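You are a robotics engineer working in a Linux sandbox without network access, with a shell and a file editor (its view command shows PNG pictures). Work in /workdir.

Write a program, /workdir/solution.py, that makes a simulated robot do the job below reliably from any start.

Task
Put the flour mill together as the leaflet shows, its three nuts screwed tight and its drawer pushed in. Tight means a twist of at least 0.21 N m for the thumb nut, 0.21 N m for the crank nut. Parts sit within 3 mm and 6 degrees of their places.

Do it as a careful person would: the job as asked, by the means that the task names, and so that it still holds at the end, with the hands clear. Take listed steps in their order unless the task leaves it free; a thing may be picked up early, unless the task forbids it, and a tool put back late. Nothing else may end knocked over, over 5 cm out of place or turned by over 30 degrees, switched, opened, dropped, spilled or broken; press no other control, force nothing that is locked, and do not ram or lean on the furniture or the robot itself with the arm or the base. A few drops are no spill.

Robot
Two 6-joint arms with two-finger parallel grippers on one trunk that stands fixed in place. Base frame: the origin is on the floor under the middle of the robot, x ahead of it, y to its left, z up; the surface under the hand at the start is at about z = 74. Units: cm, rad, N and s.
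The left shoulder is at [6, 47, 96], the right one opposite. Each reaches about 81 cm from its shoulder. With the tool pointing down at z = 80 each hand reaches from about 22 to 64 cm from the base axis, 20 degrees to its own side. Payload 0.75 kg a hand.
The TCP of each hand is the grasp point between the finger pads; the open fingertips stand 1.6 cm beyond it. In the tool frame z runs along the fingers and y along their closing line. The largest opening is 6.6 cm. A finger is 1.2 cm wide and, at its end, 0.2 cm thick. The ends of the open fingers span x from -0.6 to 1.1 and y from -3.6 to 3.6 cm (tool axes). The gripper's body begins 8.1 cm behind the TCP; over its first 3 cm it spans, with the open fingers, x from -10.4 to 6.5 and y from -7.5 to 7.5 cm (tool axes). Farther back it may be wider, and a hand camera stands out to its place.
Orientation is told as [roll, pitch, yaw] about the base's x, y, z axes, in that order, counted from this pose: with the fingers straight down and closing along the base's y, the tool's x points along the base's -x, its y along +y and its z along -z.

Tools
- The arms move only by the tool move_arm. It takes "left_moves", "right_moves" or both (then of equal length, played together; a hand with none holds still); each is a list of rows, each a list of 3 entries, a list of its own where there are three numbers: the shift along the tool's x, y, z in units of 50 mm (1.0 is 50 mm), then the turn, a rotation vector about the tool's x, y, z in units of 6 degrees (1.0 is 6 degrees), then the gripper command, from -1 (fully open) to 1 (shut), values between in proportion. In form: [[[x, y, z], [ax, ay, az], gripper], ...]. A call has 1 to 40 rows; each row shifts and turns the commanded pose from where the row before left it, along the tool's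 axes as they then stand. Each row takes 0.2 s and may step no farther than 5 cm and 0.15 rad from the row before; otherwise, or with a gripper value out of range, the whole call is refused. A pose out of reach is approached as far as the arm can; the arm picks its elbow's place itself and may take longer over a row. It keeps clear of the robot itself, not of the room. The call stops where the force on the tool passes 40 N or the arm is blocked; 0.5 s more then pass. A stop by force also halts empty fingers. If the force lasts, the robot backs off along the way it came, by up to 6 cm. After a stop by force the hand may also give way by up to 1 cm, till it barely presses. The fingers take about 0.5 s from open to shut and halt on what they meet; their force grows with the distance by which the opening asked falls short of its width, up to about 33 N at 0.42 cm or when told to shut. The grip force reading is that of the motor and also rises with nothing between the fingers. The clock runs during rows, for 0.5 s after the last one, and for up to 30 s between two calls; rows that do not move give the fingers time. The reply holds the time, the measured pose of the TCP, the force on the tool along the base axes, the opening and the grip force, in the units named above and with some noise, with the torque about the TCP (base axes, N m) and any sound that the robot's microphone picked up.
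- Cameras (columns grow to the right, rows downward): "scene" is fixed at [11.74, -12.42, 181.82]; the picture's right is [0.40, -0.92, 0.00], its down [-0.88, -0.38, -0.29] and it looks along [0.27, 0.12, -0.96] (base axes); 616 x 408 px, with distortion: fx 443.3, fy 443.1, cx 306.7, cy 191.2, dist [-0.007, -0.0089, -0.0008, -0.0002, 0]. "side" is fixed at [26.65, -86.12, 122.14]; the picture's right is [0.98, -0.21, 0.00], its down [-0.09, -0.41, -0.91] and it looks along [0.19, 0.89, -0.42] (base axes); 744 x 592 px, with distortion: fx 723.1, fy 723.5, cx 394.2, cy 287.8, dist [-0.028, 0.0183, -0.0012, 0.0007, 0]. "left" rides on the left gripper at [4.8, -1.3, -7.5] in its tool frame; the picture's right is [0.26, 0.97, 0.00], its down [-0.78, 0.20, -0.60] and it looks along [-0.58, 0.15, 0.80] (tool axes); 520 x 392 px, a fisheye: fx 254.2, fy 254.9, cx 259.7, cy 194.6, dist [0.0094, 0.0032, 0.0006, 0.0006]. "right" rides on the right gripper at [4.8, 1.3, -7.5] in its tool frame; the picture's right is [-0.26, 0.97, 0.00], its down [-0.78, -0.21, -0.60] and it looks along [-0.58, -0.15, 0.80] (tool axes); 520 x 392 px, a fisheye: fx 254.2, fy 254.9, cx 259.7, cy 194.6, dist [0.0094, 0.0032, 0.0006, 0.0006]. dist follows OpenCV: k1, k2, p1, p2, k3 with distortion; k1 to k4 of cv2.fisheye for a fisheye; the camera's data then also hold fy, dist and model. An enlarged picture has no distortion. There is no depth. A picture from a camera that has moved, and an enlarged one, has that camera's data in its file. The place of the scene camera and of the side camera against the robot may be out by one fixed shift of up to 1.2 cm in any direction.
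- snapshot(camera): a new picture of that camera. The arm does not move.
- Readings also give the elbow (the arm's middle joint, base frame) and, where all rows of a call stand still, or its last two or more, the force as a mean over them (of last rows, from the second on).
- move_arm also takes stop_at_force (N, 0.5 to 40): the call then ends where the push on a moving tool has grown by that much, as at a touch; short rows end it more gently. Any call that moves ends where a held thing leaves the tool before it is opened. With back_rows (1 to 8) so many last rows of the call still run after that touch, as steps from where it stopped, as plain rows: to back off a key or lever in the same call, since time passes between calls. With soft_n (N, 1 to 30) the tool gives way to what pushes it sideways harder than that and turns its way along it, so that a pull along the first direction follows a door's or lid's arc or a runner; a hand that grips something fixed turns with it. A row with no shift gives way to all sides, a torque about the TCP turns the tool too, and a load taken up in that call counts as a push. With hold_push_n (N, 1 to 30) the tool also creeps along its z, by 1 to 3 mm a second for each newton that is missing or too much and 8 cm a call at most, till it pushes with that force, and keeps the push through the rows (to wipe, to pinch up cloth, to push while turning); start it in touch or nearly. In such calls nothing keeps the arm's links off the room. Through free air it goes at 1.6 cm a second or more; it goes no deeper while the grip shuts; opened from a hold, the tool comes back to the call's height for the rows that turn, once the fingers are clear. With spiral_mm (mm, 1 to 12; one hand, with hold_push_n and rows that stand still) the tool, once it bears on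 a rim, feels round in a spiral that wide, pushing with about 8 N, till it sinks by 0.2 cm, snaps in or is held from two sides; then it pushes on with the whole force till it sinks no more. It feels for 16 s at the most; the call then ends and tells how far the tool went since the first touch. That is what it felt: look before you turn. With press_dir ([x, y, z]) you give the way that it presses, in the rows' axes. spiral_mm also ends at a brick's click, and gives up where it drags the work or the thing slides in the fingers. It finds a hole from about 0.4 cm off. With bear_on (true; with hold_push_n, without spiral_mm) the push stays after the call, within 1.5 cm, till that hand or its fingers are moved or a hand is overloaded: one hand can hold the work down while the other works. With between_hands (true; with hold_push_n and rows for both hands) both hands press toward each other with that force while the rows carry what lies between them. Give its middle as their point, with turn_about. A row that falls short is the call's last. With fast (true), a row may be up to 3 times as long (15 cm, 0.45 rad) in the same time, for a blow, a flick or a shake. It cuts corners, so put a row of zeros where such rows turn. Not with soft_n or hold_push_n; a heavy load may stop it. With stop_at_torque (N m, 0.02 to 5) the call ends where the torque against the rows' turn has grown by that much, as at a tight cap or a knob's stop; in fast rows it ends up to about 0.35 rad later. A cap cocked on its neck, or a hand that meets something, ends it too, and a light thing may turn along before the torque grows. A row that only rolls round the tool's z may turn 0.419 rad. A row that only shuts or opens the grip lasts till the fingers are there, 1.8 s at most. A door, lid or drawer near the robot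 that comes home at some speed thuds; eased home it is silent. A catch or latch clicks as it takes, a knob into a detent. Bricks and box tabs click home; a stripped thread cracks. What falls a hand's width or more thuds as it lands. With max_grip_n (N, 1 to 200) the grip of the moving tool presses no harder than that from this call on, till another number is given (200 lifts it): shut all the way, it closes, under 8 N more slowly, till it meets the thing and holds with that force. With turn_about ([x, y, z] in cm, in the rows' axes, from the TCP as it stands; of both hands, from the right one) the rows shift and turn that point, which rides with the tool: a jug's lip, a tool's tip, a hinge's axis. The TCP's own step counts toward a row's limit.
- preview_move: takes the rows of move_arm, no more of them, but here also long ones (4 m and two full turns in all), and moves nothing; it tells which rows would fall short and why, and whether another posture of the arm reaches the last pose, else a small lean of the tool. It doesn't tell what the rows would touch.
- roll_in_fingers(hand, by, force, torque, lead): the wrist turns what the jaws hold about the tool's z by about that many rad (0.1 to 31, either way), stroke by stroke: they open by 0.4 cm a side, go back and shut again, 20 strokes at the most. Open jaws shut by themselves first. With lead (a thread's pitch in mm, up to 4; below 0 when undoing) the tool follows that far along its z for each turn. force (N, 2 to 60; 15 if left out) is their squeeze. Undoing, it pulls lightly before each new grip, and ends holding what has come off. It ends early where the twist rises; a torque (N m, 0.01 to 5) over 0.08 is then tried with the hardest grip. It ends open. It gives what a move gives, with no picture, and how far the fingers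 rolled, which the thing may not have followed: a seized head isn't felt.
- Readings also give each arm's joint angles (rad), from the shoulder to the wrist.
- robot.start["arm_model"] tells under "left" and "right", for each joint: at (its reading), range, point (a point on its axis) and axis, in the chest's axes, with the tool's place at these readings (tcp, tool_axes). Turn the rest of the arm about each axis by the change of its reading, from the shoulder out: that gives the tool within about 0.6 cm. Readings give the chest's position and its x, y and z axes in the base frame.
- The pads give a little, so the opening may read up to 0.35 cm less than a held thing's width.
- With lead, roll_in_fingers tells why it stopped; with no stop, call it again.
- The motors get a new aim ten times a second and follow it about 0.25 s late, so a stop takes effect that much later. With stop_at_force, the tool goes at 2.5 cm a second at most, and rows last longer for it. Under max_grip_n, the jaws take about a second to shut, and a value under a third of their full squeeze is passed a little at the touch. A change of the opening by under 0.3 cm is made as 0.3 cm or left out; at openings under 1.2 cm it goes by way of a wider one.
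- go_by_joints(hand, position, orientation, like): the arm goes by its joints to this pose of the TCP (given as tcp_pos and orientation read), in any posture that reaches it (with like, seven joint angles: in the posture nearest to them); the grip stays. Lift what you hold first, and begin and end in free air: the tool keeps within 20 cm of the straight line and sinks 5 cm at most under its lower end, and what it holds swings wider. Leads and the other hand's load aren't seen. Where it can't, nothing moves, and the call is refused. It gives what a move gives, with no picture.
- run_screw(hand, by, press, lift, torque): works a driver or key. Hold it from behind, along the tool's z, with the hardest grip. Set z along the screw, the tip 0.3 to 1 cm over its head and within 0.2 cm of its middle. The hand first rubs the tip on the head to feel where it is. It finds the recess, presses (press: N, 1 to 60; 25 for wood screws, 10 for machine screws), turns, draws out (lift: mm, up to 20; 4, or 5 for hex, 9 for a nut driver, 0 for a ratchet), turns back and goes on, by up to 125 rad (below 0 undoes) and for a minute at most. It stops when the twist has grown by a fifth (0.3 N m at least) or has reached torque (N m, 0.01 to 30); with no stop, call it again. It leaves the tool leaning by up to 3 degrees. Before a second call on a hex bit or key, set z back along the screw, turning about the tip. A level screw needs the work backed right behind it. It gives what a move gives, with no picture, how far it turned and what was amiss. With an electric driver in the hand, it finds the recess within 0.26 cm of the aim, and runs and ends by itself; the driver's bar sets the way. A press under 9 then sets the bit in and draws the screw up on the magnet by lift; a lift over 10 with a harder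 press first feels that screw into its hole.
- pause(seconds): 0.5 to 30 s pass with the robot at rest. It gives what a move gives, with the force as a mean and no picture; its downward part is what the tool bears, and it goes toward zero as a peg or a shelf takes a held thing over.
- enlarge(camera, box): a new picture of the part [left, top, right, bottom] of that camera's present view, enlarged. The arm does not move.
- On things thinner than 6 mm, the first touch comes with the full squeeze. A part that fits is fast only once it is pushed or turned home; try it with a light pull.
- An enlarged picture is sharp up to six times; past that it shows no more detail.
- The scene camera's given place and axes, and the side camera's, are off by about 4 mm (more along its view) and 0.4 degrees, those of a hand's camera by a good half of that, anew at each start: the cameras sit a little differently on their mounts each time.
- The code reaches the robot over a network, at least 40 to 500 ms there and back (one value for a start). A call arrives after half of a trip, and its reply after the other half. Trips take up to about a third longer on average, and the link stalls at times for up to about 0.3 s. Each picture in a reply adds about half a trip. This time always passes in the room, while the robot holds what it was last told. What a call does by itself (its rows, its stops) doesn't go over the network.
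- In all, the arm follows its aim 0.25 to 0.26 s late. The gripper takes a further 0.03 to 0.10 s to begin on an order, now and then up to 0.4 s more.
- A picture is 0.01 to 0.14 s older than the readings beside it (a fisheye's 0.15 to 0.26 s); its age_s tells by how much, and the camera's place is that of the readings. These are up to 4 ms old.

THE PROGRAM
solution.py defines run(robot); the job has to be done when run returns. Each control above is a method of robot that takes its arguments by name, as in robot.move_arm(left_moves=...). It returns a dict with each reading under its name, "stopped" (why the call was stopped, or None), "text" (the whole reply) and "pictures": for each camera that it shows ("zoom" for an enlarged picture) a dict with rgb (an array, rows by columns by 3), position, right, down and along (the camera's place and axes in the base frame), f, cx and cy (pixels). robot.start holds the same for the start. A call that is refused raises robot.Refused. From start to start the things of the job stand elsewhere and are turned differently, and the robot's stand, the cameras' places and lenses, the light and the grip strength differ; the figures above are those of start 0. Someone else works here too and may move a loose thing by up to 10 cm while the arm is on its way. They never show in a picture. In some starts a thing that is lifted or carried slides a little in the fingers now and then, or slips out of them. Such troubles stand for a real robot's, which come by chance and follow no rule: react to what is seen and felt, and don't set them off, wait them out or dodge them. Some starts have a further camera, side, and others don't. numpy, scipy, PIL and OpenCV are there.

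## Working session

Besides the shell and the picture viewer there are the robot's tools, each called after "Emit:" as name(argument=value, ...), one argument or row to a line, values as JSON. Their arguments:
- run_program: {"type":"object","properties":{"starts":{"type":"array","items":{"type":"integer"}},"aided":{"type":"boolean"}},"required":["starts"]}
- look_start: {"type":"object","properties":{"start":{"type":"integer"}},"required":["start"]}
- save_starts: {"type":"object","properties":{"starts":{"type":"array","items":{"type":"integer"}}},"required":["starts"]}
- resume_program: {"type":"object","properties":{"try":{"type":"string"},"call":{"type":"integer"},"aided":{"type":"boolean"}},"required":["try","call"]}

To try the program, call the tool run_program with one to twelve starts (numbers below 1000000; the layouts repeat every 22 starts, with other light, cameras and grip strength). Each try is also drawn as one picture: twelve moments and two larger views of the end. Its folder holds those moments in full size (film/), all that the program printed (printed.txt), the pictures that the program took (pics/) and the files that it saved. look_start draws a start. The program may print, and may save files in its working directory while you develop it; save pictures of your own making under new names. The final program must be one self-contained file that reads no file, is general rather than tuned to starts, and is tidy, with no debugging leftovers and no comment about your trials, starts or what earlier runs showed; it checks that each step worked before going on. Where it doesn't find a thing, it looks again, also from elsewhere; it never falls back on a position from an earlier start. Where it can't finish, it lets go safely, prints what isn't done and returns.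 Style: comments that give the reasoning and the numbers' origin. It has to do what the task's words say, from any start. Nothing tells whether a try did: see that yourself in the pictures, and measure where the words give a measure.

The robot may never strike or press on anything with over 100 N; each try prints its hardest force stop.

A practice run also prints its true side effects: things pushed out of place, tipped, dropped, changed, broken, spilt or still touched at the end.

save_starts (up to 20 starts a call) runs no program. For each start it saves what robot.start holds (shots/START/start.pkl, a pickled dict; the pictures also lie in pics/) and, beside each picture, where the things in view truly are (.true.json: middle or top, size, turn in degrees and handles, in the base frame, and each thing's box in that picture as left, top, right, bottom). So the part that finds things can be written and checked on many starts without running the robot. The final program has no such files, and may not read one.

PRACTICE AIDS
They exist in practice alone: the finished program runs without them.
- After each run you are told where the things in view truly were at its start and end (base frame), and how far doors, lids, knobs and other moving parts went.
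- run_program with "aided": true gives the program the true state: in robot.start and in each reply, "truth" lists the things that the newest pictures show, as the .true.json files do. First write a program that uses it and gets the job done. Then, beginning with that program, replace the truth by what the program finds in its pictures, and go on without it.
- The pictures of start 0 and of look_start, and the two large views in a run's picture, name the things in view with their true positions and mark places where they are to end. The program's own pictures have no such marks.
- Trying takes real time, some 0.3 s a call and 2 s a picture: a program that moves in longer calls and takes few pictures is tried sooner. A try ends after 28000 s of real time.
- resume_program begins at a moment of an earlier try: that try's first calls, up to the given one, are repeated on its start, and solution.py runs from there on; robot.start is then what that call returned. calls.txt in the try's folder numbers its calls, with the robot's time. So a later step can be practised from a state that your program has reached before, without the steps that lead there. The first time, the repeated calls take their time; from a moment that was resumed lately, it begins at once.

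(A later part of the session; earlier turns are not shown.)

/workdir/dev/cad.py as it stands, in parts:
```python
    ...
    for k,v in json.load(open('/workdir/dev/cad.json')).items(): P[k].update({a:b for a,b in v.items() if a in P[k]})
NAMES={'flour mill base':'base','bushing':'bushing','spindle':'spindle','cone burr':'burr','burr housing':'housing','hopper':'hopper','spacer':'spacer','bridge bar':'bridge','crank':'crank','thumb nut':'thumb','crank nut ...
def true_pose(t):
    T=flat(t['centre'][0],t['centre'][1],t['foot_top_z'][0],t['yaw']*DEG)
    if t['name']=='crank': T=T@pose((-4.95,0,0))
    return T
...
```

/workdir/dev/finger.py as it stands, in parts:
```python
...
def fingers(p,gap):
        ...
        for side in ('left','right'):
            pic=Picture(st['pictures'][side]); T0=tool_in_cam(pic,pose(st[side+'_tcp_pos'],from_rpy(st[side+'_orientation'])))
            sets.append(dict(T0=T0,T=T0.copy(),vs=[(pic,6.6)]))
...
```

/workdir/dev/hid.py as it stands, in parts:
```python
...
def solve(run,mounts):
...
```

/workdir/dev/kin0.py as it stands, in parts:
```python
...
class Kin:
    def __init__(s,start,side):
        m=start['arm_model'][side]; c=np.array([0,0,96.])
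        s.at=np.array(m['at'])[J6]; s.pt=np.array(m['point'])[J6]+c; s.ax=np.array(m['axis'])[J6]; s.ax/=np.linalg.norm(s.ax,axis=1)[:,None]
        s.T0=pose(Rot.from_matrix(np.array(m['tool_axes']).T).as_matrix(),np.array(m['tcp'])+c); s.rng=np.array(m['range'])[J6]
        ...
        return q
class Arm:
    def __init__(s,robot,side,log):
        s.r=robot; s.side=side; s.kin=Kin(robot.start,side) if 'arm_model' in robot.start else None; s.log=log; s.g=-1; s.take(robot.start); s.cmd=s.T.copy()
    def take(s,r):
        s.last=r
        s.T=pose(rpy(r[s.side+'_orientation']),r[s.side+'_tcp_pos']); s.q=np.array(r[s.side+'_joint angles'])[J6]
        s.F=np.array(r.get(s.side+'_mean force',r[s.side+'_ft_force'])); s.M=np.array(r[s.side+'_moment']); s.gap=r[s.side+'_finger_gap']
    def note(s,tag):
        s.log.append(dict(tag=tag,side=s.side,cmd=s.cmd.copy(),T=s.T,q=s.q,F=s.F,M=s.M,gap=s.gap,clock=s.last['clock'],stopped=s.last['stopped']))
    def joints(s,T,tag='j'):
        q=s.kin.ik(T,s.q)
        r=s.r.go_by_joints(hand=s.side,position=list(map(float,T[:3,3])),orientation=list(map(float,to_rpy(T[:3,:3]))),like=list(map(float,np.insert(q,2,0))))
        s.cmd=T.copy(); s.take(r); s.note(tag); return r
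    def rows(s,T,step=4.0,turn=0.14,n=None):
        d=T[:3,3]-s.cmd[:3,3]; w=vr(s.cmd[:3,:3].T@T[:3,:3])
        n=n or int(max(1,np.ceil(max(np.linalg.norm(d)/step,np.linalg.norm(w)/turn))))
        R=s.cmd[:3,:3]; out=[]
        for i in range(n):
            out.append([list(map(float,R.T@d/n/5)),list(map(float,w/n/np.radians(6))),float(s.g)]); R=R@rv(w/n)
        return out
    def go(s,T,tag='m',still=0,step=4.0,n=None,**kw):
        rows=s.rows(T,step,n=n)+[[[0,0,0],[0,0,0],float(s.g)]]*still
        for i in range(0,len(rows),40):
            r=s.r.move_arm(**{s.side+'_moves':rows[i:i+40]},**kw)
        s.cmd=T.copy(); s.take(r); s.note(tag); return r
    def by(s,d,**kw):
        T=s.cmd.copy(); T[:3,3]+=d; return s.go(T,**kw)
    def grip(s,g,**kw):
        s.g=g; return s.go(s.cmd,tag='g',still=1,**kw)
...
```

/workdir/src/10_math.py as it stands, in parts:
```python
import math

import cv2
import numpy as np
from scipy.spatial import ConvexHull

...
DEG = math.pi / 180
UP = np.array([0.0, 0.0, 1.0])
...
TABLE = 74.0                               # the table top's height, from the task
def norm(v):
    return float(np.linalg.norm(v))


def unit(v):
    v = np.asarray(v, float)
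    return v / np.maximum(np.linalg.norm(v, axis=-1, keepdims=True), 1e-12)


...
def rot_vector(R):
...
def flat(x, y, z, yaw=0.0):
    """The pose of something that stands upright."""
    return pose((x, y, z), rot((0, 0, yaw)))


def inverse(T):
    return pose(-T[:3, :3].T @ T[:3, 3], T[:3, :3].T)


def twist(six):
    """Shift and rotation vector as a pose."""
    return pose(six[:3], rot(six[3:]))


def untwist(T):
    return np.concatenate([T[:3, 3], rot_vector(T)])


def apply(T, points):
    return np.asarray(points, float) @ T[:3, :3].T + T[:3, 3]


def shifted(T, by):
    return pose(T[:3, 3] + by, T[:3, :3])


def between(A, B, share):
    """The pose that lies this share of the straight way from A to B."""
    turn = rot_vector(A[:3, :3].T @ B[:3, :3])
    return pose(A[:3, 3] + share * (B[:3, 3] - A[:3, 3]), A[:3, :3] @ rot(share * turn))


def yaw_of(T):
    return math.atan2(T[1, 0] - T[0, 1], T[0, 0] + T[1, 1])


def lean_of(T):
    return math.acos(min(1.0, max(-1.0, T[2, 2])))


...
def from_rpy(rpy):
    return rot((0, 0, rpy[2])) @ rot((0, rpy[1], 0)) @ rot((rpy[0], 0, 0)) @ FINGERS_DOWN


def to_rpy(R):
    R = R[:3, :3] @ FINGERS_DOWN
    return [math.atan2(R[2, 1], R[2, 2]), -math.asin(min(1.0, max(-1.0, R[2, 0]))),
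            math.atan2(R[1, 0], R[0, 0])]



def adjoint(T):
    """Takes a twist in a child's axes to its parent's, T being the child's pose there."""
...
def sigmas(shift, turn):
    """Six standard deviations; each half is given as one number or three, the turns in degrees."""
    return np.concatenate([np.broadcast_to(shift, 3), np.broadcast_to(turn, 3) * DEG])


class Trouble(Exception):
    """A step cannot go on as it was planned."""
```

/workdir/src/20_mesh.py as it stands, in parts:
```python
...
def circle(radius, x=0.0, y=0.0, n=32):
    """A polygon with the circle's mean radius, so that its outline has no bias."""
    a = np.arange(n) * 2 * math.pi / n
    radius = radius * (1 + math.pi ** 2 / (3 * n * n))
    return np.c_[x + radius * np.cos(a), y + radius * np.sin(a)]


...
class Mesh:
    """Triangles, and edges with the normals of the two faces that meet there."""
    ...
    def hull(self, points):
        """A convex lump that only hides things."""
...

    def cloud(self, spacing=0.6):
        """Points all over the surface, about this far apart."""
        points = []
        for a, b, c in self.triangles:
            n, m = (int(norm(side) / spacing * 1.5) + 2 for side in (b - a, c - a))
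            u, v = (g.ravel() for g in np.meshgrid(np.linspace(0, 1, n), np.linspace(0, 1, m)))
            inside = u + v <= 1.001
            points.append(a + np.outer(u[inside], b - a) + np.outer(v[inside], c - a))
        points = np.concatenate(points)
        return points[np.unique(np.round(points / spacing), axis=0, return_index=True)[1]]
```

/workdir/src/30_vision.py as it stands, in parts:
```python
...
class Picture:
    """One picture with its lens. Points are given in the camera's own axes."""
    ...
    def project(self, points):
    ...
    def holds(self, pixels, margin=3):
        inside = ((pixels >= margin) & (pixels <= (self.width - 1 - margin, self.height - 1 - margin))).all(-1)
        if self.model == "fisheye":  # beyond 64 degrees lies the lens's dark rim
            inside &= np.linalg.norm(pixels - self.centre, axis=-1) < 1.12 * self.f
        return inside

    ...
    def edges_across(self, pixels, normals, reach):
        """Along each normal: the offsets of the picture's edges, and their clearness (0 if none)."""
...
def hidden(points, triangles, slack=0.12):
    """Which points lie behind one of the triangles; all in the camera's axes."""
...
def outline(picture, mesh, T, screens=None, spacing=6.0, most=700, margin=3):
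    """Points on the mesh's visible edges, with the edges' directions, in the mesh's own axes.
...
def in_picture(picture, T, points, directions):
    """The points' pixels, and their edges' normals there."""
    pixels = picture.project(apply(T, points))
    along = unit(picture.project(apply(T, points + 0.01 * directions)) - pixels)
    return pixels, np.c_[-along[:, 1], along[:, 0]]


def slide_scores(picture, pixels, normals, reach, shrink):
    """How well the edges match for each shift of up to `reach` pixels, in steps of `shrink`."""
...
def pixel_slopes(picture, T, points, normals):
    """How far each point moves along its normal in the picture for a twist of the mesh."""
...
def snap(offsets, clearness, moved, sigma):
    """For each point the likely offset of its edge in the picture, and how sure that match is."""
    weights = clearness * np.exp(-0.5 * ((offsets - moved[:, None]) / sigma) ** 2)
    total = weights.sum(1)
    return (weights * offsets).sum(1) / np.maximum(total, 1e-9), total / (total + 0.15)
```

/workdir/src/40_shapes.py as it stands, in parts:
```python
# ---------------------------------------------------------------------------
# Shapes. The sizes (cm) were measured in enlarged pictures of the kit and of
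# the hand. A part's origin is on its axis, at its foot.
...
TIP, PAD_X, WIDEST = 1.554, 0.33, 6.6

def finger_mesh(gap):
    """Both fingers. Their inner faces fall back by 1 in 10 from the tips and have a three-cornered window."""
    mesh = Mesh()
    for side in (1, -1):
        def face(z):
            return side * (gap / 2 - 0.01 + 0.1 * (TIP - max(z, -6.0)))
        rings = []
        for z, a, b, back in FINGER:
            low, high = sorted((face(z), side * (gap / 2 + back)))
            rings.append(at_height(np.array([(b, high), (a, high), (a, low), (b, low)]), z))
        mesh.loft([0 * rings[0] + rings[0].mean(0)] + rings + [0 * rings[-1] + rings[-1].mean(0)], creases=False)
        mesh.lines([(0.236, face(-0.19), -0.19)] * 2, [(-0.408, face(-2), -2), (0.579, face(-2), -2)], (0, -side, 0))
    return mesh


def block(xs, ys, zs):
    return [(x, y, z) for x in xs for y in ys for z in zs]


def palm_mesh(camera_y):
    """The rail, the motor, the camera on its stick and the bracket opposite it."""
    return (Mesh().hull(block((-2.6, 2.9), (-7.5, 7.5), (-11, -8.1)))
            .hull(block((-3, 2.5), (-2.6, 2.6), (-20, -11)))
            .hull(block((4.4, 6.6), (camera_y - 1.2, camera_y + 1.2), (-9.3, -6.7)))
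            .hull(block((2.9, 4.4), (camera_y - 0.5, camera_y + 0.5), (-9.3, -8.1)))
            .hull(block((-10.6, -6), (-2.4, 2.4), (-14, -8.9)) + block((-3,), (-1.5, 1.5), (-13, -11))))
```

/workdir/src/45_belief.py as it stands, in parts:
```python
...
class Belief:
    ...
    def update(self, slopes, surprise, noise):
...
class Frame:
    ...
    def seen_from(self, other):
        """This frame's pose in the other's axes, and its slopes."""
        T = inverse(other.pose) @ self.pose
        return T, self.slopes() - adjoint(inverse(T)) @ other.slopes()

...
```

```bash
cd /workdir && cat > src/50_arm.py <<'E'
# ---------------------------------------------------------------------------
# An arm. Its angles here are: waist (azimuth), upper arm (from the vertical),
# elbow's bend, forearm's roll, wrist's bend and the tool's roll.
# ---------------------------------------------------------------------------

# Links, the upper arm's crook and the joints' ranges are those of robot.start["arm_model"].
LINKS, CROOK = np.array([30.585, 30.0, 19.973]), 0.197
# Elbow and wrist keep a little bent: stretched out they could not take up the sag.
LEAST = np.array([-2.9, -1.5, 0.25, -2.9, 0.25, -2.95])
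MOST = np.array([2.9, 1.38, 2.8, 2.9, 2.13, 2.95])
# A joint stops short of its aim by its sag and its friction (rad, and rad per N m of weight).
SAG = np.array([0, 2.03, 1.65, 8.0, 2.0, 0]) / 1000
STICK = np.array([2.5, 4.6, 3.5, 3.0, 3.0, 3.0]) / 1000
STICK_BY_LOAD = np.array([0, 1.0, 1.0, 0, 0, 0]) / 1000
# The hidden error: joint offsets, flex under weight, link lengths, shoulder, tool, and a rest
# that changes with the posture.
HIDDEN = np.concatenate([np.array([1.2, 0.8, 0.8, 2.5, 2.5, 3.0]) * DEG, [0.0005, 0.002, 0.005], [0.15, 0.15],
                         sigmas(0.4, 0.3), sigmas(0.04, 0.12), sigmas(0.07, 0.15)])


def turn_y(a):
    c, s = math.cos(a), math.sin(a)
    return np.array([[c, 0, s], [0, 1, 0], [-s, 0, c]])


def turn_z(a):
    c, s = math.cos(a), math.sin(a)
    return np.array([[c, -s, 0], [s, c, 0], [0, 0, 1]])


def chain(q, links=LINKS):
    """Seen from the shoulder: the tool's pose, and a point on each joint and its axis."""
    waist = turn_z(q[0])
    forearm = waist @ turn_y(q[1] + q[2])
    rolled = forearm @ turn_z(q[3])
    R = rolled @ turn_y(q[4]) @ turn_z(q[5])
    elbow = links[0] * (waist @ turn_y(q[1]))[:, 2]
    wrist = elbow + links[1] * forearm[:, 2]
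    return (pose(wrist + links[2] * R[:, 2], R), np.array([0 * UP, 0 * UP, elbow, wrist, wrist, wrist]),
            np.array([UP, waist[:, 1], waist[:, 1], forearm[:, 2], rolled[:, 1], R[:, 2]]))


def unchain(T, links=LINKS):
    """The angles for a pose seen from the shoulder, and how far it lies out of reach."""
    x, y, z = T[:3, 3] - links[2] * T[:3, 2]
    span = math.sqrt(x * x + y * y + z * z)
    bend = math.acos(min(1.0, max(-1.0, (span ** 2 - links[0] ** 2 - links[1] ** 2) / (2 * links[0] * links[1]))))
    upper = math.atan2(math.hypot(x, y), z) - math.atan2(links[1] * math.sin(bend), links[0] + links[1] * math.cos(bend))
    waist = math.atan2(y, x)
    R = (turn_z(waist) @ turn_y(upper + bend)).T @ T[:3, :3]
    q = [waist, upper, bend, math.atan2(R[1, 2], R[0, 2]), math.atan2(math.hypot(R[0, 2], R[1, 2]), R[2, 2]),
         math.atan2(R[2, 1], -R[2, 0])]
    return np.array(q), max(0.0, span - links[0] - links[1])


def joint_slopes(q, point=(0, 0, 0)):
    """How each joint moves a point of the tool and turns the tool, in the room's axes."""
    T, points, axes = chain(q)
    return np.concatenate([np.cross(axes, apply(T, point) - points).T, axes.T])


def weight_torques(q):
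    """N m on each joint from upper arm, forearm and hand, taken as three point masses (kg)."""
    T, points, axes = chain(q)
    torques = np.zeros(6)
    for mass, place, n in ((0.93, 0.74 * points[2], 2), (1.14, 0.47 * points[2] + 0.53 * points[3], 4),
                           (0.96, apply(T, (-2, 0, -10)), 6)):
        lever = place - points[:n]
        torques[:n] += 0.0981 * mass * (lever[:, 0] * axes[:n, 1] - lever[:, 1] * axes[:n, 0])
    return torques


class Arm:
    """Knows where its tool truly is, and drives it there in spite of sag and friction."""

    def __init__(self, robot, belief, side):
        self.robot, self.belief, self.side = robot, belief, side
        self.sign = 1 if side == "left" else -1
        self.shoulder = np.array([6.0, 47.0 * self.sign, 96.0])
        self.hidden = np.zeros(len(HIDDEN))
        self.index = belief.add(self, HIDDEN)
        self.q = None
        self.take(robot.start)
        self.aim = self.q.copy()          # the angles last commanded
        self.way = np.zeros(6)            # the way each joint last went
        self.extra = np.zeros((2, 6))     # learnt lag beyond the model, going down and going up
        self.opening = WIDEST
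        self.held = None
        self.palm = palm_mesh(-1.3 * self.sign)
        self.palm_cloud = self.palm.cloud(0.8)

    # --- what is known

    def take(self, reply):
        self.reply = reply
        self.gap = reply[self.side + "_finger_gap"]
        self.read(pose(reply[self.side + "_tcp_pos"], from_rpy(reply[self.side + "_orientation"])))

    def read(self, told):
        q = unchain(shifted(told, -self.shoulder))[0]
        if self.q is not None:  # the farther the arm goes, the less of the unexplained error stays
            keep = math.exp(-norm(q - self.q) ** 1.5 / 0.5)
            rest, cov = self.index[-6:], self.belief.cov
            self.hidden[-6:] *= keep
            cov[rest] *= keep
            cov[:, rest] *= keep
            cov[rest, rest] += (1 - keep ** 2) * HIDDEN[-6:] ** 2
        self.q, self._pose = q, None

    def nudge(self, change):
        self.hidden += change
        self._pose = None

    def loosen(self, spread):
        self.belief.cov[self.index[-6:], self.index[-6:]] += np.square(spread)

    def _errors(self, q):
        h = self.hidden
        bent = h[:6].copy()
        bent[[1, 2, 4]] += h[6:9] * (weight_torques(q)[[1, 2, 4]] - (9, 5, 0))
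        return bent, LINKS + (h[9], h[10], 0), pose(self.shoulder) @ twist(h[11:17]), twist(h[17:23] + h[23:])

    def pose_at(self, q):
        bent, links, shoulder, tool = self._errors(q)
        return shoulder @ chain(q + bent, links)[0] @ tool

    @property
    def pose(self):
        if self._pose is None:
            self._pose = self.pose_at(self.q)
        return self._pose

    def slopes(self):
        T, points, _ = chain(self.q + self.hidden[:6])
        back = T[:3, :3].T
        joints = np.kron(np.eye(2), back) @ joint_slopes(self.q + self.hidden[:6])
        links = np.pad(back @ unit([points[2], points[3] - points[2]]).T, ((0, 3), (0, 0)))
        J = np.zeros((6, len(self.belief.cov)))
        J[:, self.index] = np.hstack([joints, joints[:, [1, 2, 4]] * (weight_torques(self.q)[[1, 2, 4]] - (9, 5, 0)),
                                      links, adjoint(inverse(T)), np.eye(6), np.eye(6)])
        return J

    def angles_for(self, T, slack=0.0):
        """The readings at which the tool truly has this pose, or None if they are out of range."""
        q = unchain(shifted(T, -self.shoulder))[0]
        bent, links, shoulder, tool = self._errors(q)
        q, beyond = unchain(inverse(shoulder) @ T @ inverse(tool), links)
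        q = q - self._errors(q - bent)[0]
        return None if beyond or (q < LEAST - slack).any() or (q > MOST + slack).any() else q

    def need(self, T):
        q = self.angles_for(T, 0.09)
        if q is None:
            raise Trouble(f"a pose is out of the {self.side} arm's reach")
        return q

    # --- moving

    def friction(self, q):
        return STICK + STICK_BY_LOAD * np.abs(weight_torques(q))

    def lag(self, q, way):
        learnt = self.extra.mean(0) + way * (self.extra[1] - self.extra[0]) / 2
        return way * self.friction(q) - SAG * weight_torques(q) + learnt

    def row(self, shift=(0, 0, 0), turn=(0, 0, 0)):
        return [[float(v) / 5 for v in shift], [float(v) / (6 * DEG) for v in turn],
                float(np.clip(1 - 2 * self.opening / WIDEST, -1, 1))]

    def rows_to(self, aims):
        rows, here = [], chain(self.aim)[0]
        for aim in aims:
            goal = chain(aim)[0]
            whole = untwist(inverse(here) @ goal)
            for left in range(int(max(norm(whole[:3]) / 4.8, norm(whole[3:]) / 0.145)) + 1, 0, -1):
                step = between(here, goal, 1 / left)
                rows.append(self.row(*untwist(inverse(here) @ step).reshape(2, 3)))
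                here = step
        self.aim = np.array(aims[-1])
        return rows

    def aims_for(self, path):
        """The commands that bring the joints along these angles; a joint that is to stay keeps its own."""
        aims, aim, before = [], self.aim, self.q
        for q in path:
            moves = np.abs(q - before) > 1e-6
            self.way = np.where(moves, np.sign(q - before), self.way)
            aim, before = np.where(moves, q + self.lag(q, self.way), aim), q
            aims.append(aim)
        return aims

    def send(self, rows, **options):
        for first in range(0, len(rows), 40):
            self.take(self.robot.move_arm(**{self.side + "_moves": rows[first:first + 40]}, **options))
            if self.reply["stopped"]:
                self.rest()
                raise Trouble(f"the {self.side} arm was stopped: {self.reply['stopped']}")

    def follow(self, path, free=True):
        """Go along a list of angles. In free air the lag that remains is learnt."""
        moves = np.abs(path[-1] - (path[-2] if len(path) > 1 else self.q)) > 1e-6
        self.send(self.rows_to(self.aims_for(path)))
        if free:
            for joint in np.flatnonzero(moves):
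                self.extra[int(self.way[joint] > 0), joint] += 0.7 * (path[-1] - self.q)[joint]
            self.extra = np.clip(self.extra, -0.025, 0.025)

    def rest(self):
        """Command the pose at which the arm stands, after a call that left its command unknown."""
        self.way = np.zeros(6)
        self.aim = self.q + self.lag(self.q, self.way)
        T = shifted(chain(self.aim)[0], self.shoulder)
        a = self.aim * (-self.sign, 1, 1, -self.sign, 1, -self.sign)
        self.take(self.robot.go_by_joints(hand=self.side, position=T[:3, 3].tolist(), orientation=to_rpy(T),
                                          like=[a[0], a[1] - CROOK, 0.0, a[2] + CROOK, a[3], a[4], a[5]]))

    def line(self, goal, step=1.0, start=None):
        """The angles along the straight way to a pose, `step` cm to a row."""
        start = self.pose if start is None else start
        whole = untwist(inverse(start) @ goal)
        n = int(max(norm(whole[:3]) / step, norm(whole[3:]) / (0.05 * step))) + 1
        return [self.need(between(start, goal, k / n)) for k in range(1, n + 1)]

    def miss(self, goal, point):
        """How far a point of the tool, and the tool's axes, are from the goal; in the room's axes."""
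        return np.concatenate([apply(goal, point) - apply(self.pose, point),
                               rot_vector(goal[:3, :3] @ self.pose[:3, :3].T)])

    def edge_to(self, goal, point, scale, step=0.5, free=True):
        """A short, exact move. A joint that turns back or barely moves ends less surely than one that
        goes on, so such joints stay still where the others can make up for them."""
        want = self.need(goal) - self.q
        J = joint_slopes(self.q, point) / scale[:, None]
        friction, best = self.friction(self.q), (np.inf, None)
        for used in itertools.product(*[(True,) if abs(w) > 0.03 else (False, True) for w in want]):
            used, change = np.array(used), np.zeros(6)
            A = J[:, used]
            change[used] = np.linalg.solve(A.T @ A + np.eye(used.sum()), A.T @ J @ want)
            doubt = used * (0.0005 + 0.2 * friction * (np.sign(change) != self.way))
            cost = np.sum((J @ (change - want)) ** 2) + np.sum((J * doubt) ** 2)
            if cost < best[0]:
                best = cost, change
        if best[1].any():
            n = int(norm(self.miss(goal, point)[:3]) / step) + 1
            path = [self.q + best[1] * k / n for k in range(1, n + 1)]
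            self.follow(path, free)

    def home_in(self, goal, point, scale, tries=5):
        """Edge to the goal till the miss is within the scale."""
        for _ in range(tries):
            if np.abs(self.miss(goal, point) / scale).max() < 1.3:
                return True
            self.edge_to(goal, point, scale)
        return np.abs(self.miss(goal, point) / scale).max() < 2

    def grip(self, opening, **options):
        self.opening = min(opening, WIDEST)
        self.send([self.row()] * 2, **options)
E
cat > src/60_world.py <<'E'
# ---------------------------------------------------------------------------
# Seeing: fitting the shapes to pictures, and keeping track of everything
# ---------------------------------------------------------------------------

def search(picture, points, directions, T, root):
    """The twist, within the prior whose root is given, at which the edges match the picture best.

    All shifts in the picture are tried at once, for a few steps along the two ways in which the
    prior changes the outline most.
    """
    pixels, normals = in_picture(picture, T, points, directions)
    flow = np.stack([pixel_slopes(picture, T, points, np.tile(axis, (len(points), 1))) @ root
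                     for axis in np.eye(2)], 1)
    shift = flow.mean(0)
    spread = shift @ shift.T + np.eye(2)
    _, size, modes = np.linalg.svd(np.einsum("nk,nkj->nj", normals, flow - shift), full_matrices=False)
    size /= math.sqrt(len(points))
    reach = min(3.5 * math.sqrt(np.linalg.eigvalsh(spread)[1]), 0.6 * picture.width)
    if reach < 5 and size[0] < 1.5:
        return np.zeros(6), 1
    shrink = int(np.clip(max(reach / 30, size[0] / 4, size[1] / 2) + 1, 1, max(1, pixels.std(0).min() / 6)))
    counts = [min(int(2.5 * s / (2.0 * shrink) + 0.5), most) for s, most in zip(size, (7, 2))]
    few = slice(None, None, len(points) // 200 + 1)
    best = -np.inf, None
    for a, b in itertools.product(*[np.linspace(-2.5, 2.5, 2 * n + 1) if n else (0,) for n in counts]):
        trial, turned = in_picture(picture, T @ twist(root @ (a * modes[0] + b * modes[1])), points, directions)
        trial += pixels.mean(0) - trial.mean(0)
        scores, steps = slide_scores(picture, trial[few], turned[few], reach, shrink)
        grid = np.stack(np.meshgrid(steps, steps), -1)
        scores = scores - 0.003 * (a * a + b * b + (grid @ np.linalg.inv(spread) * grid).sum(-1))
        if scores.max() > best[0]:
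            best = scores.max(), trial + grid.reshape(-1, 2)[scores.argmax()]
    x = np.zeros(6)
    A = flow.reshape(-1, 6) / (shrink * math.sqrt(len(points) / 20))
    for _ in range(3):
        rest = best[1] - picture.project(apply(T @ twist(root @ x), points))
        x += np.linalg.solve(A.T @ A + np.eye(6), A.T @ rest.ravel() / (shrink * math.sqrt(len(points) / 20)) - x)
    return root @ x, shrink


Match = collections.namedtuple("Match", "twist slopes surprise support oddness count")


def fit(picture, mesh, T, prior, screens):
    """Fit a mesh, expected at T in the camera's axes. None if too little of it is in view."""
    root = np.linalg.cholesky(prior + np.diag(sigmas(0.003, 0.01) ** 2))
    scale = picture.f / norm(apply(T, mesh.middle))          # pixels to the cm
    spacing = float(np.clip(0.1 * scale, 2.0, 5.0))
    points, directions = outline(picture, mesh, T, screens, spacing)
    if len(points) < 20:
        return None
    x, shrink = search(picture, points, directions, T, root)
    fine = max(0.8, 0.012 * scale)                           # the shapes are good to about 0.12 mm
    stiffness = np.linalg.inv(root @ root.T)
    for sigma in np.geomspace(max(2.0 * shrink, 2.2 * fine), fine, 4):
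        start = T @ twist(x)
        points, directions = outline(picture, mesh, start, screens, spacing)
        if len(points) < 20:
            return None
        pixels, normals = in_picture(picture, start, points, directions)
        offsets, clearness = picture.edges_across(pixels, normals, max(4.0, 3 * sigma))
        J, change = pixel_slopes(picture, start, points, normals), np.zeros(6)
        for _ in range(4):
            found, sure = snap(offsets, clearness, J @ change, sigma)
            # Neighbours err alike: all points together count as 30 independent ones at most.
            weights = sure * min(0.3, 30 / (sure.sum() + 1e-9)) / min(sigma, 2 * fine) ** 2
            H, g = J.T @ (J * weights[:, None]), J.T @ (weights * found)
            change = np.linalg.solve(H + stiffness, g - stiffness @ x)
        before, x = x, untwist(twist(x) @ twist(change))
    values, vectors = np.linalg.eigh(root.T @ H @ root)
    values = np.sqrt(np.maximum(values, 1e-9))
    A = (vectors * values).T @ np.linalg.inv(root)
    surprise = A @ (x - change) + (vectors / values).T @ root.T @ g
    return Match(x, A, surprise, float(sure.mean()), math.sqrt(x @ stiffness @ x), len(points))


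class Thing(Frame):
    def __init__(self, belief, kind, mesh):
        super().__init__(belief, None, np.eye(4), np.ones(6))
        self.kind, self.mesh, self.cloud = kind, mesh, mesh.cloud(0.45)
        self.known = False


class Camera(Frame):
    def __init__(self, belief, name, data, arm=None):
        self.name, self.lens, self.arm = name, Picture(data), arm
        if arm:
            self.told = inverse(shifted(chain(arm.q)[0], arm.shoulder)) @ self.lens.told
            super().__init__(belief, arm, self.told, sigmas((0.16, 0.16, 0.3), 0.25))
        else:
            super().__init__(belief, None, self.lens.told, sigmas((0.6, 0.6, 0.9), 0.45))


ON_TABLE = sigmas((0.02, 0.02, 0.01), (0.05, 0.05, 0.1))


class World:
    def __init__(self, robot):
        self.robot, self.belief = robot, Belief()
        self.arms = [Arm(robot, self.belief, side) for side in ("left", "right")]
        self.cameras = {name: Camera(self.belief, name, data, next((a for a in self.arms if a.side == name), None))
                        for name, data in robot.start["pictures"].items()}
        self.things = []

    def add(self, kind, mesh):
        self.things.append(Thing(self.belief, kind, mesh))
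        return self.things[-1]

    def other(self, arm):
        return self.arms[arm is self.arms[0]]

    def shoot(self, name, points=None, border=0.0):
        """A new picture; given points in the room, an enlargement of where they are (None if out of view)."""
        camera = self.cameras[name]
        lens = camera.lens
        if points is None:
            data = self.robot.snapshot(camera=name)["pictures"][name]
        else:
            seen = apply(inverse(camera.pose), points)
            pixels = lens.project(seen)
            inside = (seen[:, 2] > 0) & lens.holds(pixels, 0)
            if inside.sum() < 5:
                return None
            pad = border * lens.f / np.linalg.norm(seen[inside], axis=1).min() + 2
            low, high = pixels[inside].min(0) - pad, pixels[inside].max(0) + pad
            half = np.maximum((high - low) / 2, lens.height / 12)   # sharp up to six times
            box = np.clip([(low + high) / 2 - half, (low + high) / 2 + half], 0, (lens.width, lens.height))
            if lens.model == "fisheye" and half.max() > 150:  # hardly larger than the whole picture
                return self.shoot(name)
            data = self.robot.enlarge(camera=name, box=[int(round(v)) for v in box.ravel()])["pictures"]["zoom"]
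        picture = Picture(data)
        picture.camera = camera
        if camera.arm:
            camera.arm.read(picture.told @ inverse(camera.told))
        return picture

    def screens(self, camera, thing):
        """The triangles of all that may hide the thing, in the camera's axes."""
        view = inverse(camera.pose)
        middle = apply(view @ thing.pose, thing.mesh.middle)
        pieces = [(t.mesh, t.pose) for t in self.things if t.known and t is not thing]
        for arm in self.arms:
            pieces.append((finger_mesh(round(arm.gap, 2)), arm.pose))
            if arm is not camera.arm:
                pieces += [(arm.palm, arm.pose), (link_mesh(arm.q), pose(arm.shoulder))]
        triangles = [np.zeros((0, 3, 3))]
        for mesh, T in pieces:
            centre = apply(view @ T, mesh.middle)
            share = np.clip(centre @ middle / (middle @ middle), 0, 1)
            if norm(centre - share * middle) < mesh.radius + thing.mesh.radius + 2:
                triangles.append(apply(view @ T, mesh.triangles))
        return np.concatenate(triangles)

    def match(self, picture, thing, wider=None):
        T, J = thing.seen_from(picture.camera)
        prior = J @ self.belief.cov @ J.T
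        if wider is not None:
            prior = prior + np.diag(np.square(wider))
        return fit(picture, thing.mesh, T, prior, self.screens(picture.camera, thing))

    def see(self, picture, thing, least=0.3):
        """Take in what the picture shows of the thing. False if it is not there, None if out of view."""
        match = self.match(picture, thing) if picture else None
        if match is None:
            return None
        if match.support < least or match.oddness > 5.5:
            return False
        self.belief.update(match.slopes @ thing.seen_from(picture.camera)[1], match.surprise, np.eye(6))
        return True

    def look(self, name, *things, border=0.6):
        """One picture that is filled by these things; tells for each whether it was found."""
        picture = self.shoot(name, np.concatenate([apply(t.pose, t.cloud[::5]) for t in things]), border)
        return [self.see(picture, thing) for thing in things]

    def set_camera(self, arm):
        """Learn how the hand's camera sits on its mount from where it sees the fingers."""
        camera = self.cameras[arm.side]
        for opening in (WIDEST, 3.0):
            arm.grip(opening)
            picture = self.shoot(arm.side, apply(arm.pose, block((-1, 1.3), (-opening / 2 - 0.7, opening / 2 + 0.7), (-1.5, 1.6))))
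            T = inverse(camera.local)
            J = np.zeros((6, len(self.belief.cov)))
            J[:, camera.index] = -adjoint(camera.local)
            match = fit(picture, finger_mesh(round(arm.gap, 2), -2.5), T, J @ self.belief.cov @ J.T, None)
            if match and match.support > 0.3:
                self.belief.update(match.slopes @ J, match.surprise, np.eye(6))
E
python - <<'E'
s=open('/workdir/src/10_math.py').read()
s=s.replace("import math\n","import collections\nimport functools\nimport itertools\nimport math\n").replace("import ConvexHull","import ConvexHull, cKDTree")
open('/workdir/src/10_math.py','w').write(s)
s=open('/workdir/src/20_mesh.py').read()
s=s.replace('''    def cloud(self''','''    @functools.cached_property
    def middle(self):
        return (self.triangles.min((0, 1)) + self.triangles.max((0, 1))) / 2

    @functools.cached_property
    def radius(self):
        return float(np.linalg.norm(self.triangles - self.middle, axis=-1).max())

    def cloud(self''')
open('/workdir/src/20_mesh.py','w').write(s)
s=open('/workdir/src/40_shapes.py').read()
s=s.replace('''def finger_mesh(gap):
    """Both fingers. Their inner faces fall back by 1 in 10 from the tips and have a three-cornered window."""''','''@functools.lru_cache(40)
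def finger_mesh(gap, edges_from=-9.0):
    """Both fingers. Their inner faces fall back by 1 in 10 from the tips and have a three-cornered window."""''')
s=s.replace('''(0, -side, 0))
    return mesh
''','''(0, -side, 0))
    keep = mesh.edges[:, :2, 2].min(1) > edges_from
    mesh.edges, mesh.crease = mesh.edges[keep], mesh.crease[keep]
    return mesh


@functools.lru_cache(40)
def finger_cloud(gap):
    return finger_mesh(gap).cloud(0.45)
''')
open('/workdir/src/40_shapes.py','w').write(s)
s=open('/workdir/src/50_arm.py').read()
s=s.replace('''class Arm:''','''def link_mesh(q):
    """Upper arm and forearm as square beams, seen from the shoulder."""
    _, points, axes = chain(q)
    mesh = Mesh()
    for a, b in ((points[1], points[2]), (points[2], points[3])):
        across = np.array([axes[1], np.cross(unit(b - a), axes[1])])
        mesh.hull([end + 4 * np.array(corner) @ across for end in (a, b + 4 * unit(b - a))
                   for corner in itertools.product((-1, 1), repeat=2)])
    return mesh


class Arm:''')
open('/workdir/src/50_arm.py','w').write(s)
E
cat > src/70_paths.py <<'E'
# ---------------------------------------------------------------------------
# Keeping clear
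# ---------------------------------------------------------------------------

def link_spine(arm, q):
    """Points along forearm and wrist; the links lie within LINK_RADIUS of them."""
    T, points, _ = chain(q)
    return arm.shoulder + np.concatenate([np.linspace(points[2], points[3], 9), [apply(T, (0, 0, -17))]])


LINK_RADIUS = 4.2


class Space:
    """What one arm must keep clear of, as things stand now."""

    def __init__(self, world, arm, without=(), extra=(), moved=None):
        self.arm = arm
        moved = moved or {}
        clouds = [apply(moved.get(t, t.pose), t.cloud) for t in world.things
                  if t.known and t.parent is not arm and t not in without]
        other = world.other(arm)
        if other not in without:
            clouds += [apply(other.pose, other.palm_cloud), apply(other.pose, finger_cloud(round(other.gap, 1))),
                       (link_spine(other, other.q)[:, None] + LINK_RADIUS * BALL).reshape(-1, 3)]
        self.tree = cKDTree(np.concatenate(clouds + list(extra) + world.surroundings))

    def room(self, points, most=4.0):
        return min(most, float(self.tree.query(points, distance_upper_bound=most)[0].min()))

    def hand_room(self, T, q, gap, load=None, most=4.0):
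        """The least distance from the arm, and from its load (points in the tool's axes), to anything."""
        body = apply(T, self.arm.palm_cloud)
        rest = apply(T, finger_cloud(round(gap, 1)))
        if load is not None:
            rest = np.concatenate([rest, apply(T, load)])
        return min(self.room(np.concatenate([body, rest]), most), body[:, 2].min() - TABLE,
                   self.room(link_spine(self.arm, q), most + LINK_RADIUS) - LINK_RADIUS,
                   2 * (rest[:, 2].min() - TABLE) + 0.5)


BALL = unit([v for v in itertools.product((-1, 0, 1), repeat=3) if any(v)])


def joint_line(a, b):
    """Angles from a to b, in rows that move the tool by 3 cm and 0.13 rad at most."""
    J = joint_slopes((a + b) / 2) @ (b - a)
    n = int(max(norm(J[:3]) / 3.0, norm(J[3:]) / 0.13, np.abs(b - a).max() / 0.13)) + 1
    return list(np.linspace(a, b, n + 1)[1:])


def ways_out(arm, space, T, gap, load):
    """Straight ways up, or back along the fingers and up, that lose no room: (length, list of angles)."""
    first = arm.angles_for(T, 0.15)
    if first is None:
        first = arm.q
    least = space.hand_room(T, first, gap, load)
    ways = [(0.0, [first], least)]
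    inward = unit((arm.shoulder - T[:3, 3]) * (1, 1, 0))
    for direction, after in ((UP, UP), (UP, unit(UP + inward)), (-T[:3, 2], UP), (-T[:3, 2], unit(UP + inward))):
        path, here = [first], T
        for k in range(1, 15):
            here = shifted(here, 2.0 * (direction if k <= 3 else after))
            q = arm.angles_for(here, 0.05)
            room = space.hand_room(here, q, gap, load) if q is not None else -1
            if room < min(least - 0.25, 1.5) or room < 0.15:
                break
            path = path + [q]
            if k % 2 == 0 or k == 1:
                ways.append((2.0 * k, path, room))
    return ways


def route(world, arm, goal):
    """Angles that lead the arm and its load to the goal with room to spare."""
    space = Space(world, arm)
    load = apply(arm.held.local, arm.held.cloud) if arm.held else None
    arm.need(goal)
    outs, ins = (ways_out(arm, space, T, arm.gap, load) for T in (arm.pose, goal))
    pairs = sorted(itertools.product(outs, ins), key=lambda pair: pair[0][0] + pair[1][0])

    def clear(path, least):
        order = sorted(range(len(path)), key=lambda k: abs(k - len(path) / 2) % 4)
        return all(space.hand_room(arm.pose_at(path[k]), path[k], arm.gap, load, least + 0.1) >= least for k in order)

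    for least, over in ((2.0, False), (2.0, True), (1.0, False), (1.0, True), (0.4, False)):
        for (_, out, room_a), (_, into, room_b) in pairs:
            if min(room_a, room_b) < least:
                continue
            middle = joint_line(out[-1], into[-1])
            if over:  # by way of a posture that is drawn in and up
                via = (out[-1] + into[-1]) / 2 + (0, -0.5, 0.15, 0, 0, 0)
                middle = joint_line(out[-1], via) + joint_line(via, into[-1])
            if clear(middle, least):
                return out[1:] + middle + into[-2::-1]
    raise Trouble(f"no clear way for the {arm.side} arm")


def travel(world, arm, goal):
    """Go to a pose in free air; the last stretch is slowed, so that the arm ends as in a short move."""
    path = route(world, arm, goal)
    before = path[-2] if len(path) > 1 else arm.q
    arm.follow(path[:-1] + [before + share * (path[-1] - before) for share in (0.55, 0.85, 1)])
E
cat > dev/lib.py <<'E'
"""Development: loads src/*.py into one namespace, with logging hooks."""
import glob, os, pickle, sys, time, json
for _f in sorted(glob.glob('/workdir/src/*.py')): exec(compile(open(_f).read(),_f,'exec'))
np.set_printoptions(precision=2,suppress=True,linewidth=200)
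cv2.setNumThreads(1)
KINDS={'flour mill base':'base','bushing':'bushing','spindle':'spindle','cone burr':'burr','burr housing':'housing','hopper':'hopper','spacer':'spacer','bridge bar':'bridge','crank':'crank','thumb nut':'thumb nut','crank nut':'crank nut','flour drawer':'drawer','mill parts board':'board'}
def true_pose(t):
    T=flat(t['centre'][0],t['centre'][1],t['foot_top_z'][0],t['yaw']*DEG)
    return T@pose((-4.89,0,0)) if t['name']=='crank' else T
def draw(pic,items,gamma=0.6):
    im=np.uint8(255*(pic.rgb/255.)**gamma).copy()
    for px,col in items:
        for x,y in px: cv2.circle(im,(int(round(x*16)),int(round(y*16))),10,col,-1,cv2.LINE_AA,4)
    return im
class Counted:
    """Counts calls, keeps the newest truth."""
    def __init__(s,robot,n=0): s._r=robot; s.n=n; s.start=robot.start; s.Refused=robot.Refused; s.truth={}; s.clock=0
    def __getattr__(s,name):
        if name.startswith('_'): raise AttributeError(name)
        f=getattr(s._r,name)
        def call(**kw):
            s.n+=1; r=f(**kw); s.clock=r.get('clock',s.clock)
            if 'truth' in r: s.last_truth=r['truth']
            return r
        return call
    def __getstate__(s): return dict(n=s.n,start=None,truth={},clock=s.clock)
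LOG=dict(fits=[],pic=None,n=0,robot=None,items=[],text=[])
_fit=fit
def flush():
    if LOG['pic'] is not None and LOG['items']:
        os.makedirs('ov',exist_ok=True); im=draw(LOG['pic'],LOG['items'])
        for k,t in enumerate(LOG['text']): cv2.putText(im,t,(3,12+13*k),0,0.42,(255,0,255),1,cv2.LINE_AA)
        cv2.imwrite('ov/%04d.jpg'%LOG['n'],im[...,::-1])
    LOG['items']=[]; LOG['text']=[]
def fit(picture,mesh,T,prior,screens):
    t0=time.process_time(); m=_fit(picture,mesh,T,prior,screens)
    if LOG['robot'] is None: return m
    if picture is not LOG['pic']: flush(); LOG['pic']=picture; LOG['n']=LOG['robot'].n
    name=getattr(mesh,'name','fingers')
    if m is None: print('   fit',LOG['n'],name,'out of view'); return m
    T1=T@twist(m.twist); p,d=outline(picture,mesh,T1,screens,5)
    LOG['items'].append((picture.project(apply(T1,p)),(0,255,0) if m.support>0.3 else (255,0,0)))
    LOG['text'].append('%d %s sup %.2f odd %.1f'%(LOG['n'],name,m.support,m.oddness))
    print('   fit %d %-9s %s f%4d sup %.2f odd %.1f n %4d d'%(LOG['n'],name,picture.camera.name[:2],picture.f,m.support,m.oddness,m.count),np.r_[m.twist[:3]*10,m.twist[3:]/DEG].round(1),'%.2fs'%(time.process_time()-t0))
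    if m.support>0.25:
        os.makedirs('fits',exist_ok=True)
        if picture.camera.arm: pickle.dump(dict(name=name,T=T1,prior=prior,screens=None if screens is None else screens.astype(np.float32),pic={k:getattr(picture,k) for k in ('f','fy','centre','model','dist','told')},png=cv2.imencode('.jpg',picture.rgb,[1,97])[1]),open('fits/%04d_%s.pkl'%(LOG['n'],name.replace(' ','')),'wb'))
    return m
def save(world,tag,**more):
    flush(); os.makedirs('state',exist_ok=True); n=world.robot.n
    pickle.dump((world,more),open('state/%04d_%s.pkl'%(n,tag),'wb')); print('== saved',n,tag,'clock',world.robot.clock)
def load(path,robot):
    world,more=pickle.load(open(path,'rb')); r=world.robot; r._r=robot; r.start=robot.start; r.Refused=robot.Refused; LOG['robot']=r
    for a in world.arms: a.take(robot.start) if a.side+'_tcp_pos' in robot.start else None
    return world,more
def show_truth(world,*things):
    tr=world.robot.snapshot(camera='side' if 'side' in world.cameras else 'scene').get('truth',[])
    for th in things:
        c=apply(th.pose,th.mesh.middle); cand=[t for t in tr if KINDS.get(t['name'])==th.kind]
        if not cand: print('   truth: no',th.kind); continue
        t=min(cand,key=lambda t:norm(c-t['centre'])); print('   truth',th.kind,t['centre'],'yaw',t['yaw'],'tilt',t['tilt'],'| belief',c,'yaw %.1f tilt %.1f'%(yaw_of(th.pose)/DEG,lean_of(th.pose)/DEG))
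E
cat > /tmp/t.py <<'E'
import sys; sys.path.insert(0,'/workdir/dev')
from lib import *
class R: pass
r=R(); r.start=pickle.load(open('/workdir/shots/0/start.pkl','rb'))
w=World(r)
for a in w.arms:
    print(a.q,r.start[a.side+'_joint angles'],a.pose[:3,3],weight_torques(a.q))
    a.hidden=np.random.randn(len(HIDDEN))*HIDDEN; a._pose=None
    print(np.abs(a.angles_for(a.pose)-a.q).max())
    J=a.slopes()[:,a.index]; T=a.pose.copy(); N=[]
    for k in range(len(HIDDEN)):
        d=np.zeros(len(HIDDEN)); d[k]=1e-5; a.nudge(d); N.append(untwist(inverse(T)@a.pose)/1e-5); a.nudge(-d)
    print(np.abs((np.array(N).T-J)*HIDDEN).max())
for n in 'base bushing spindle burr housing hopper spacer bridge crank thumb_nut crank_nut drawer board'.split():
    t=time.time(); m=globals()[n+'_mesh'](); c=m.cloud(0.45); print(n,len(m.triangles),len(c),round(time.time()-t,2))
print(len(finger_cloud(6.6)),len(w.arms[0].palm_cloud))
E
python /tmp/t.py
```

```text
[-0.48  0.12  1.35  0.    1.69 -0.48] [0.478, -0.08, 0.0, 1.543, -0.002, 1.693, 0.476] [ 35.44  31.8  109.62] [ 0.    5.7   4.73 -0.09  0.16  0.  ]
1.2976741747827703e-07
0.009353248479310499
[ 0.99  0.88  0.52 -0.    1.75  0.98] [0.986, 0.689, 0.0, 0.717, 0.0, 1.752, 0.981] [ 35.2   -2.87 100.28] [ 0.   11.1   4.63  0.15  0.09 -0.  ]
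5.30152562405739e-07
0.007108460470809146
base 488 6134 0.09
bushing 448 132 0.02
spindle 444 311 0.02
burr 384 308 0.02
housing 408 1244 0.03
hopper 960 1248 0.04
spacer 192 420 0.03
bridge 80 506 0.01
crank 504 469 0.02
thumb_nut 512 140 0.02
crank_nut 480 183 0.02
drawer 214 1756 0.01
board 160 6210 0.05
1054 1102
```

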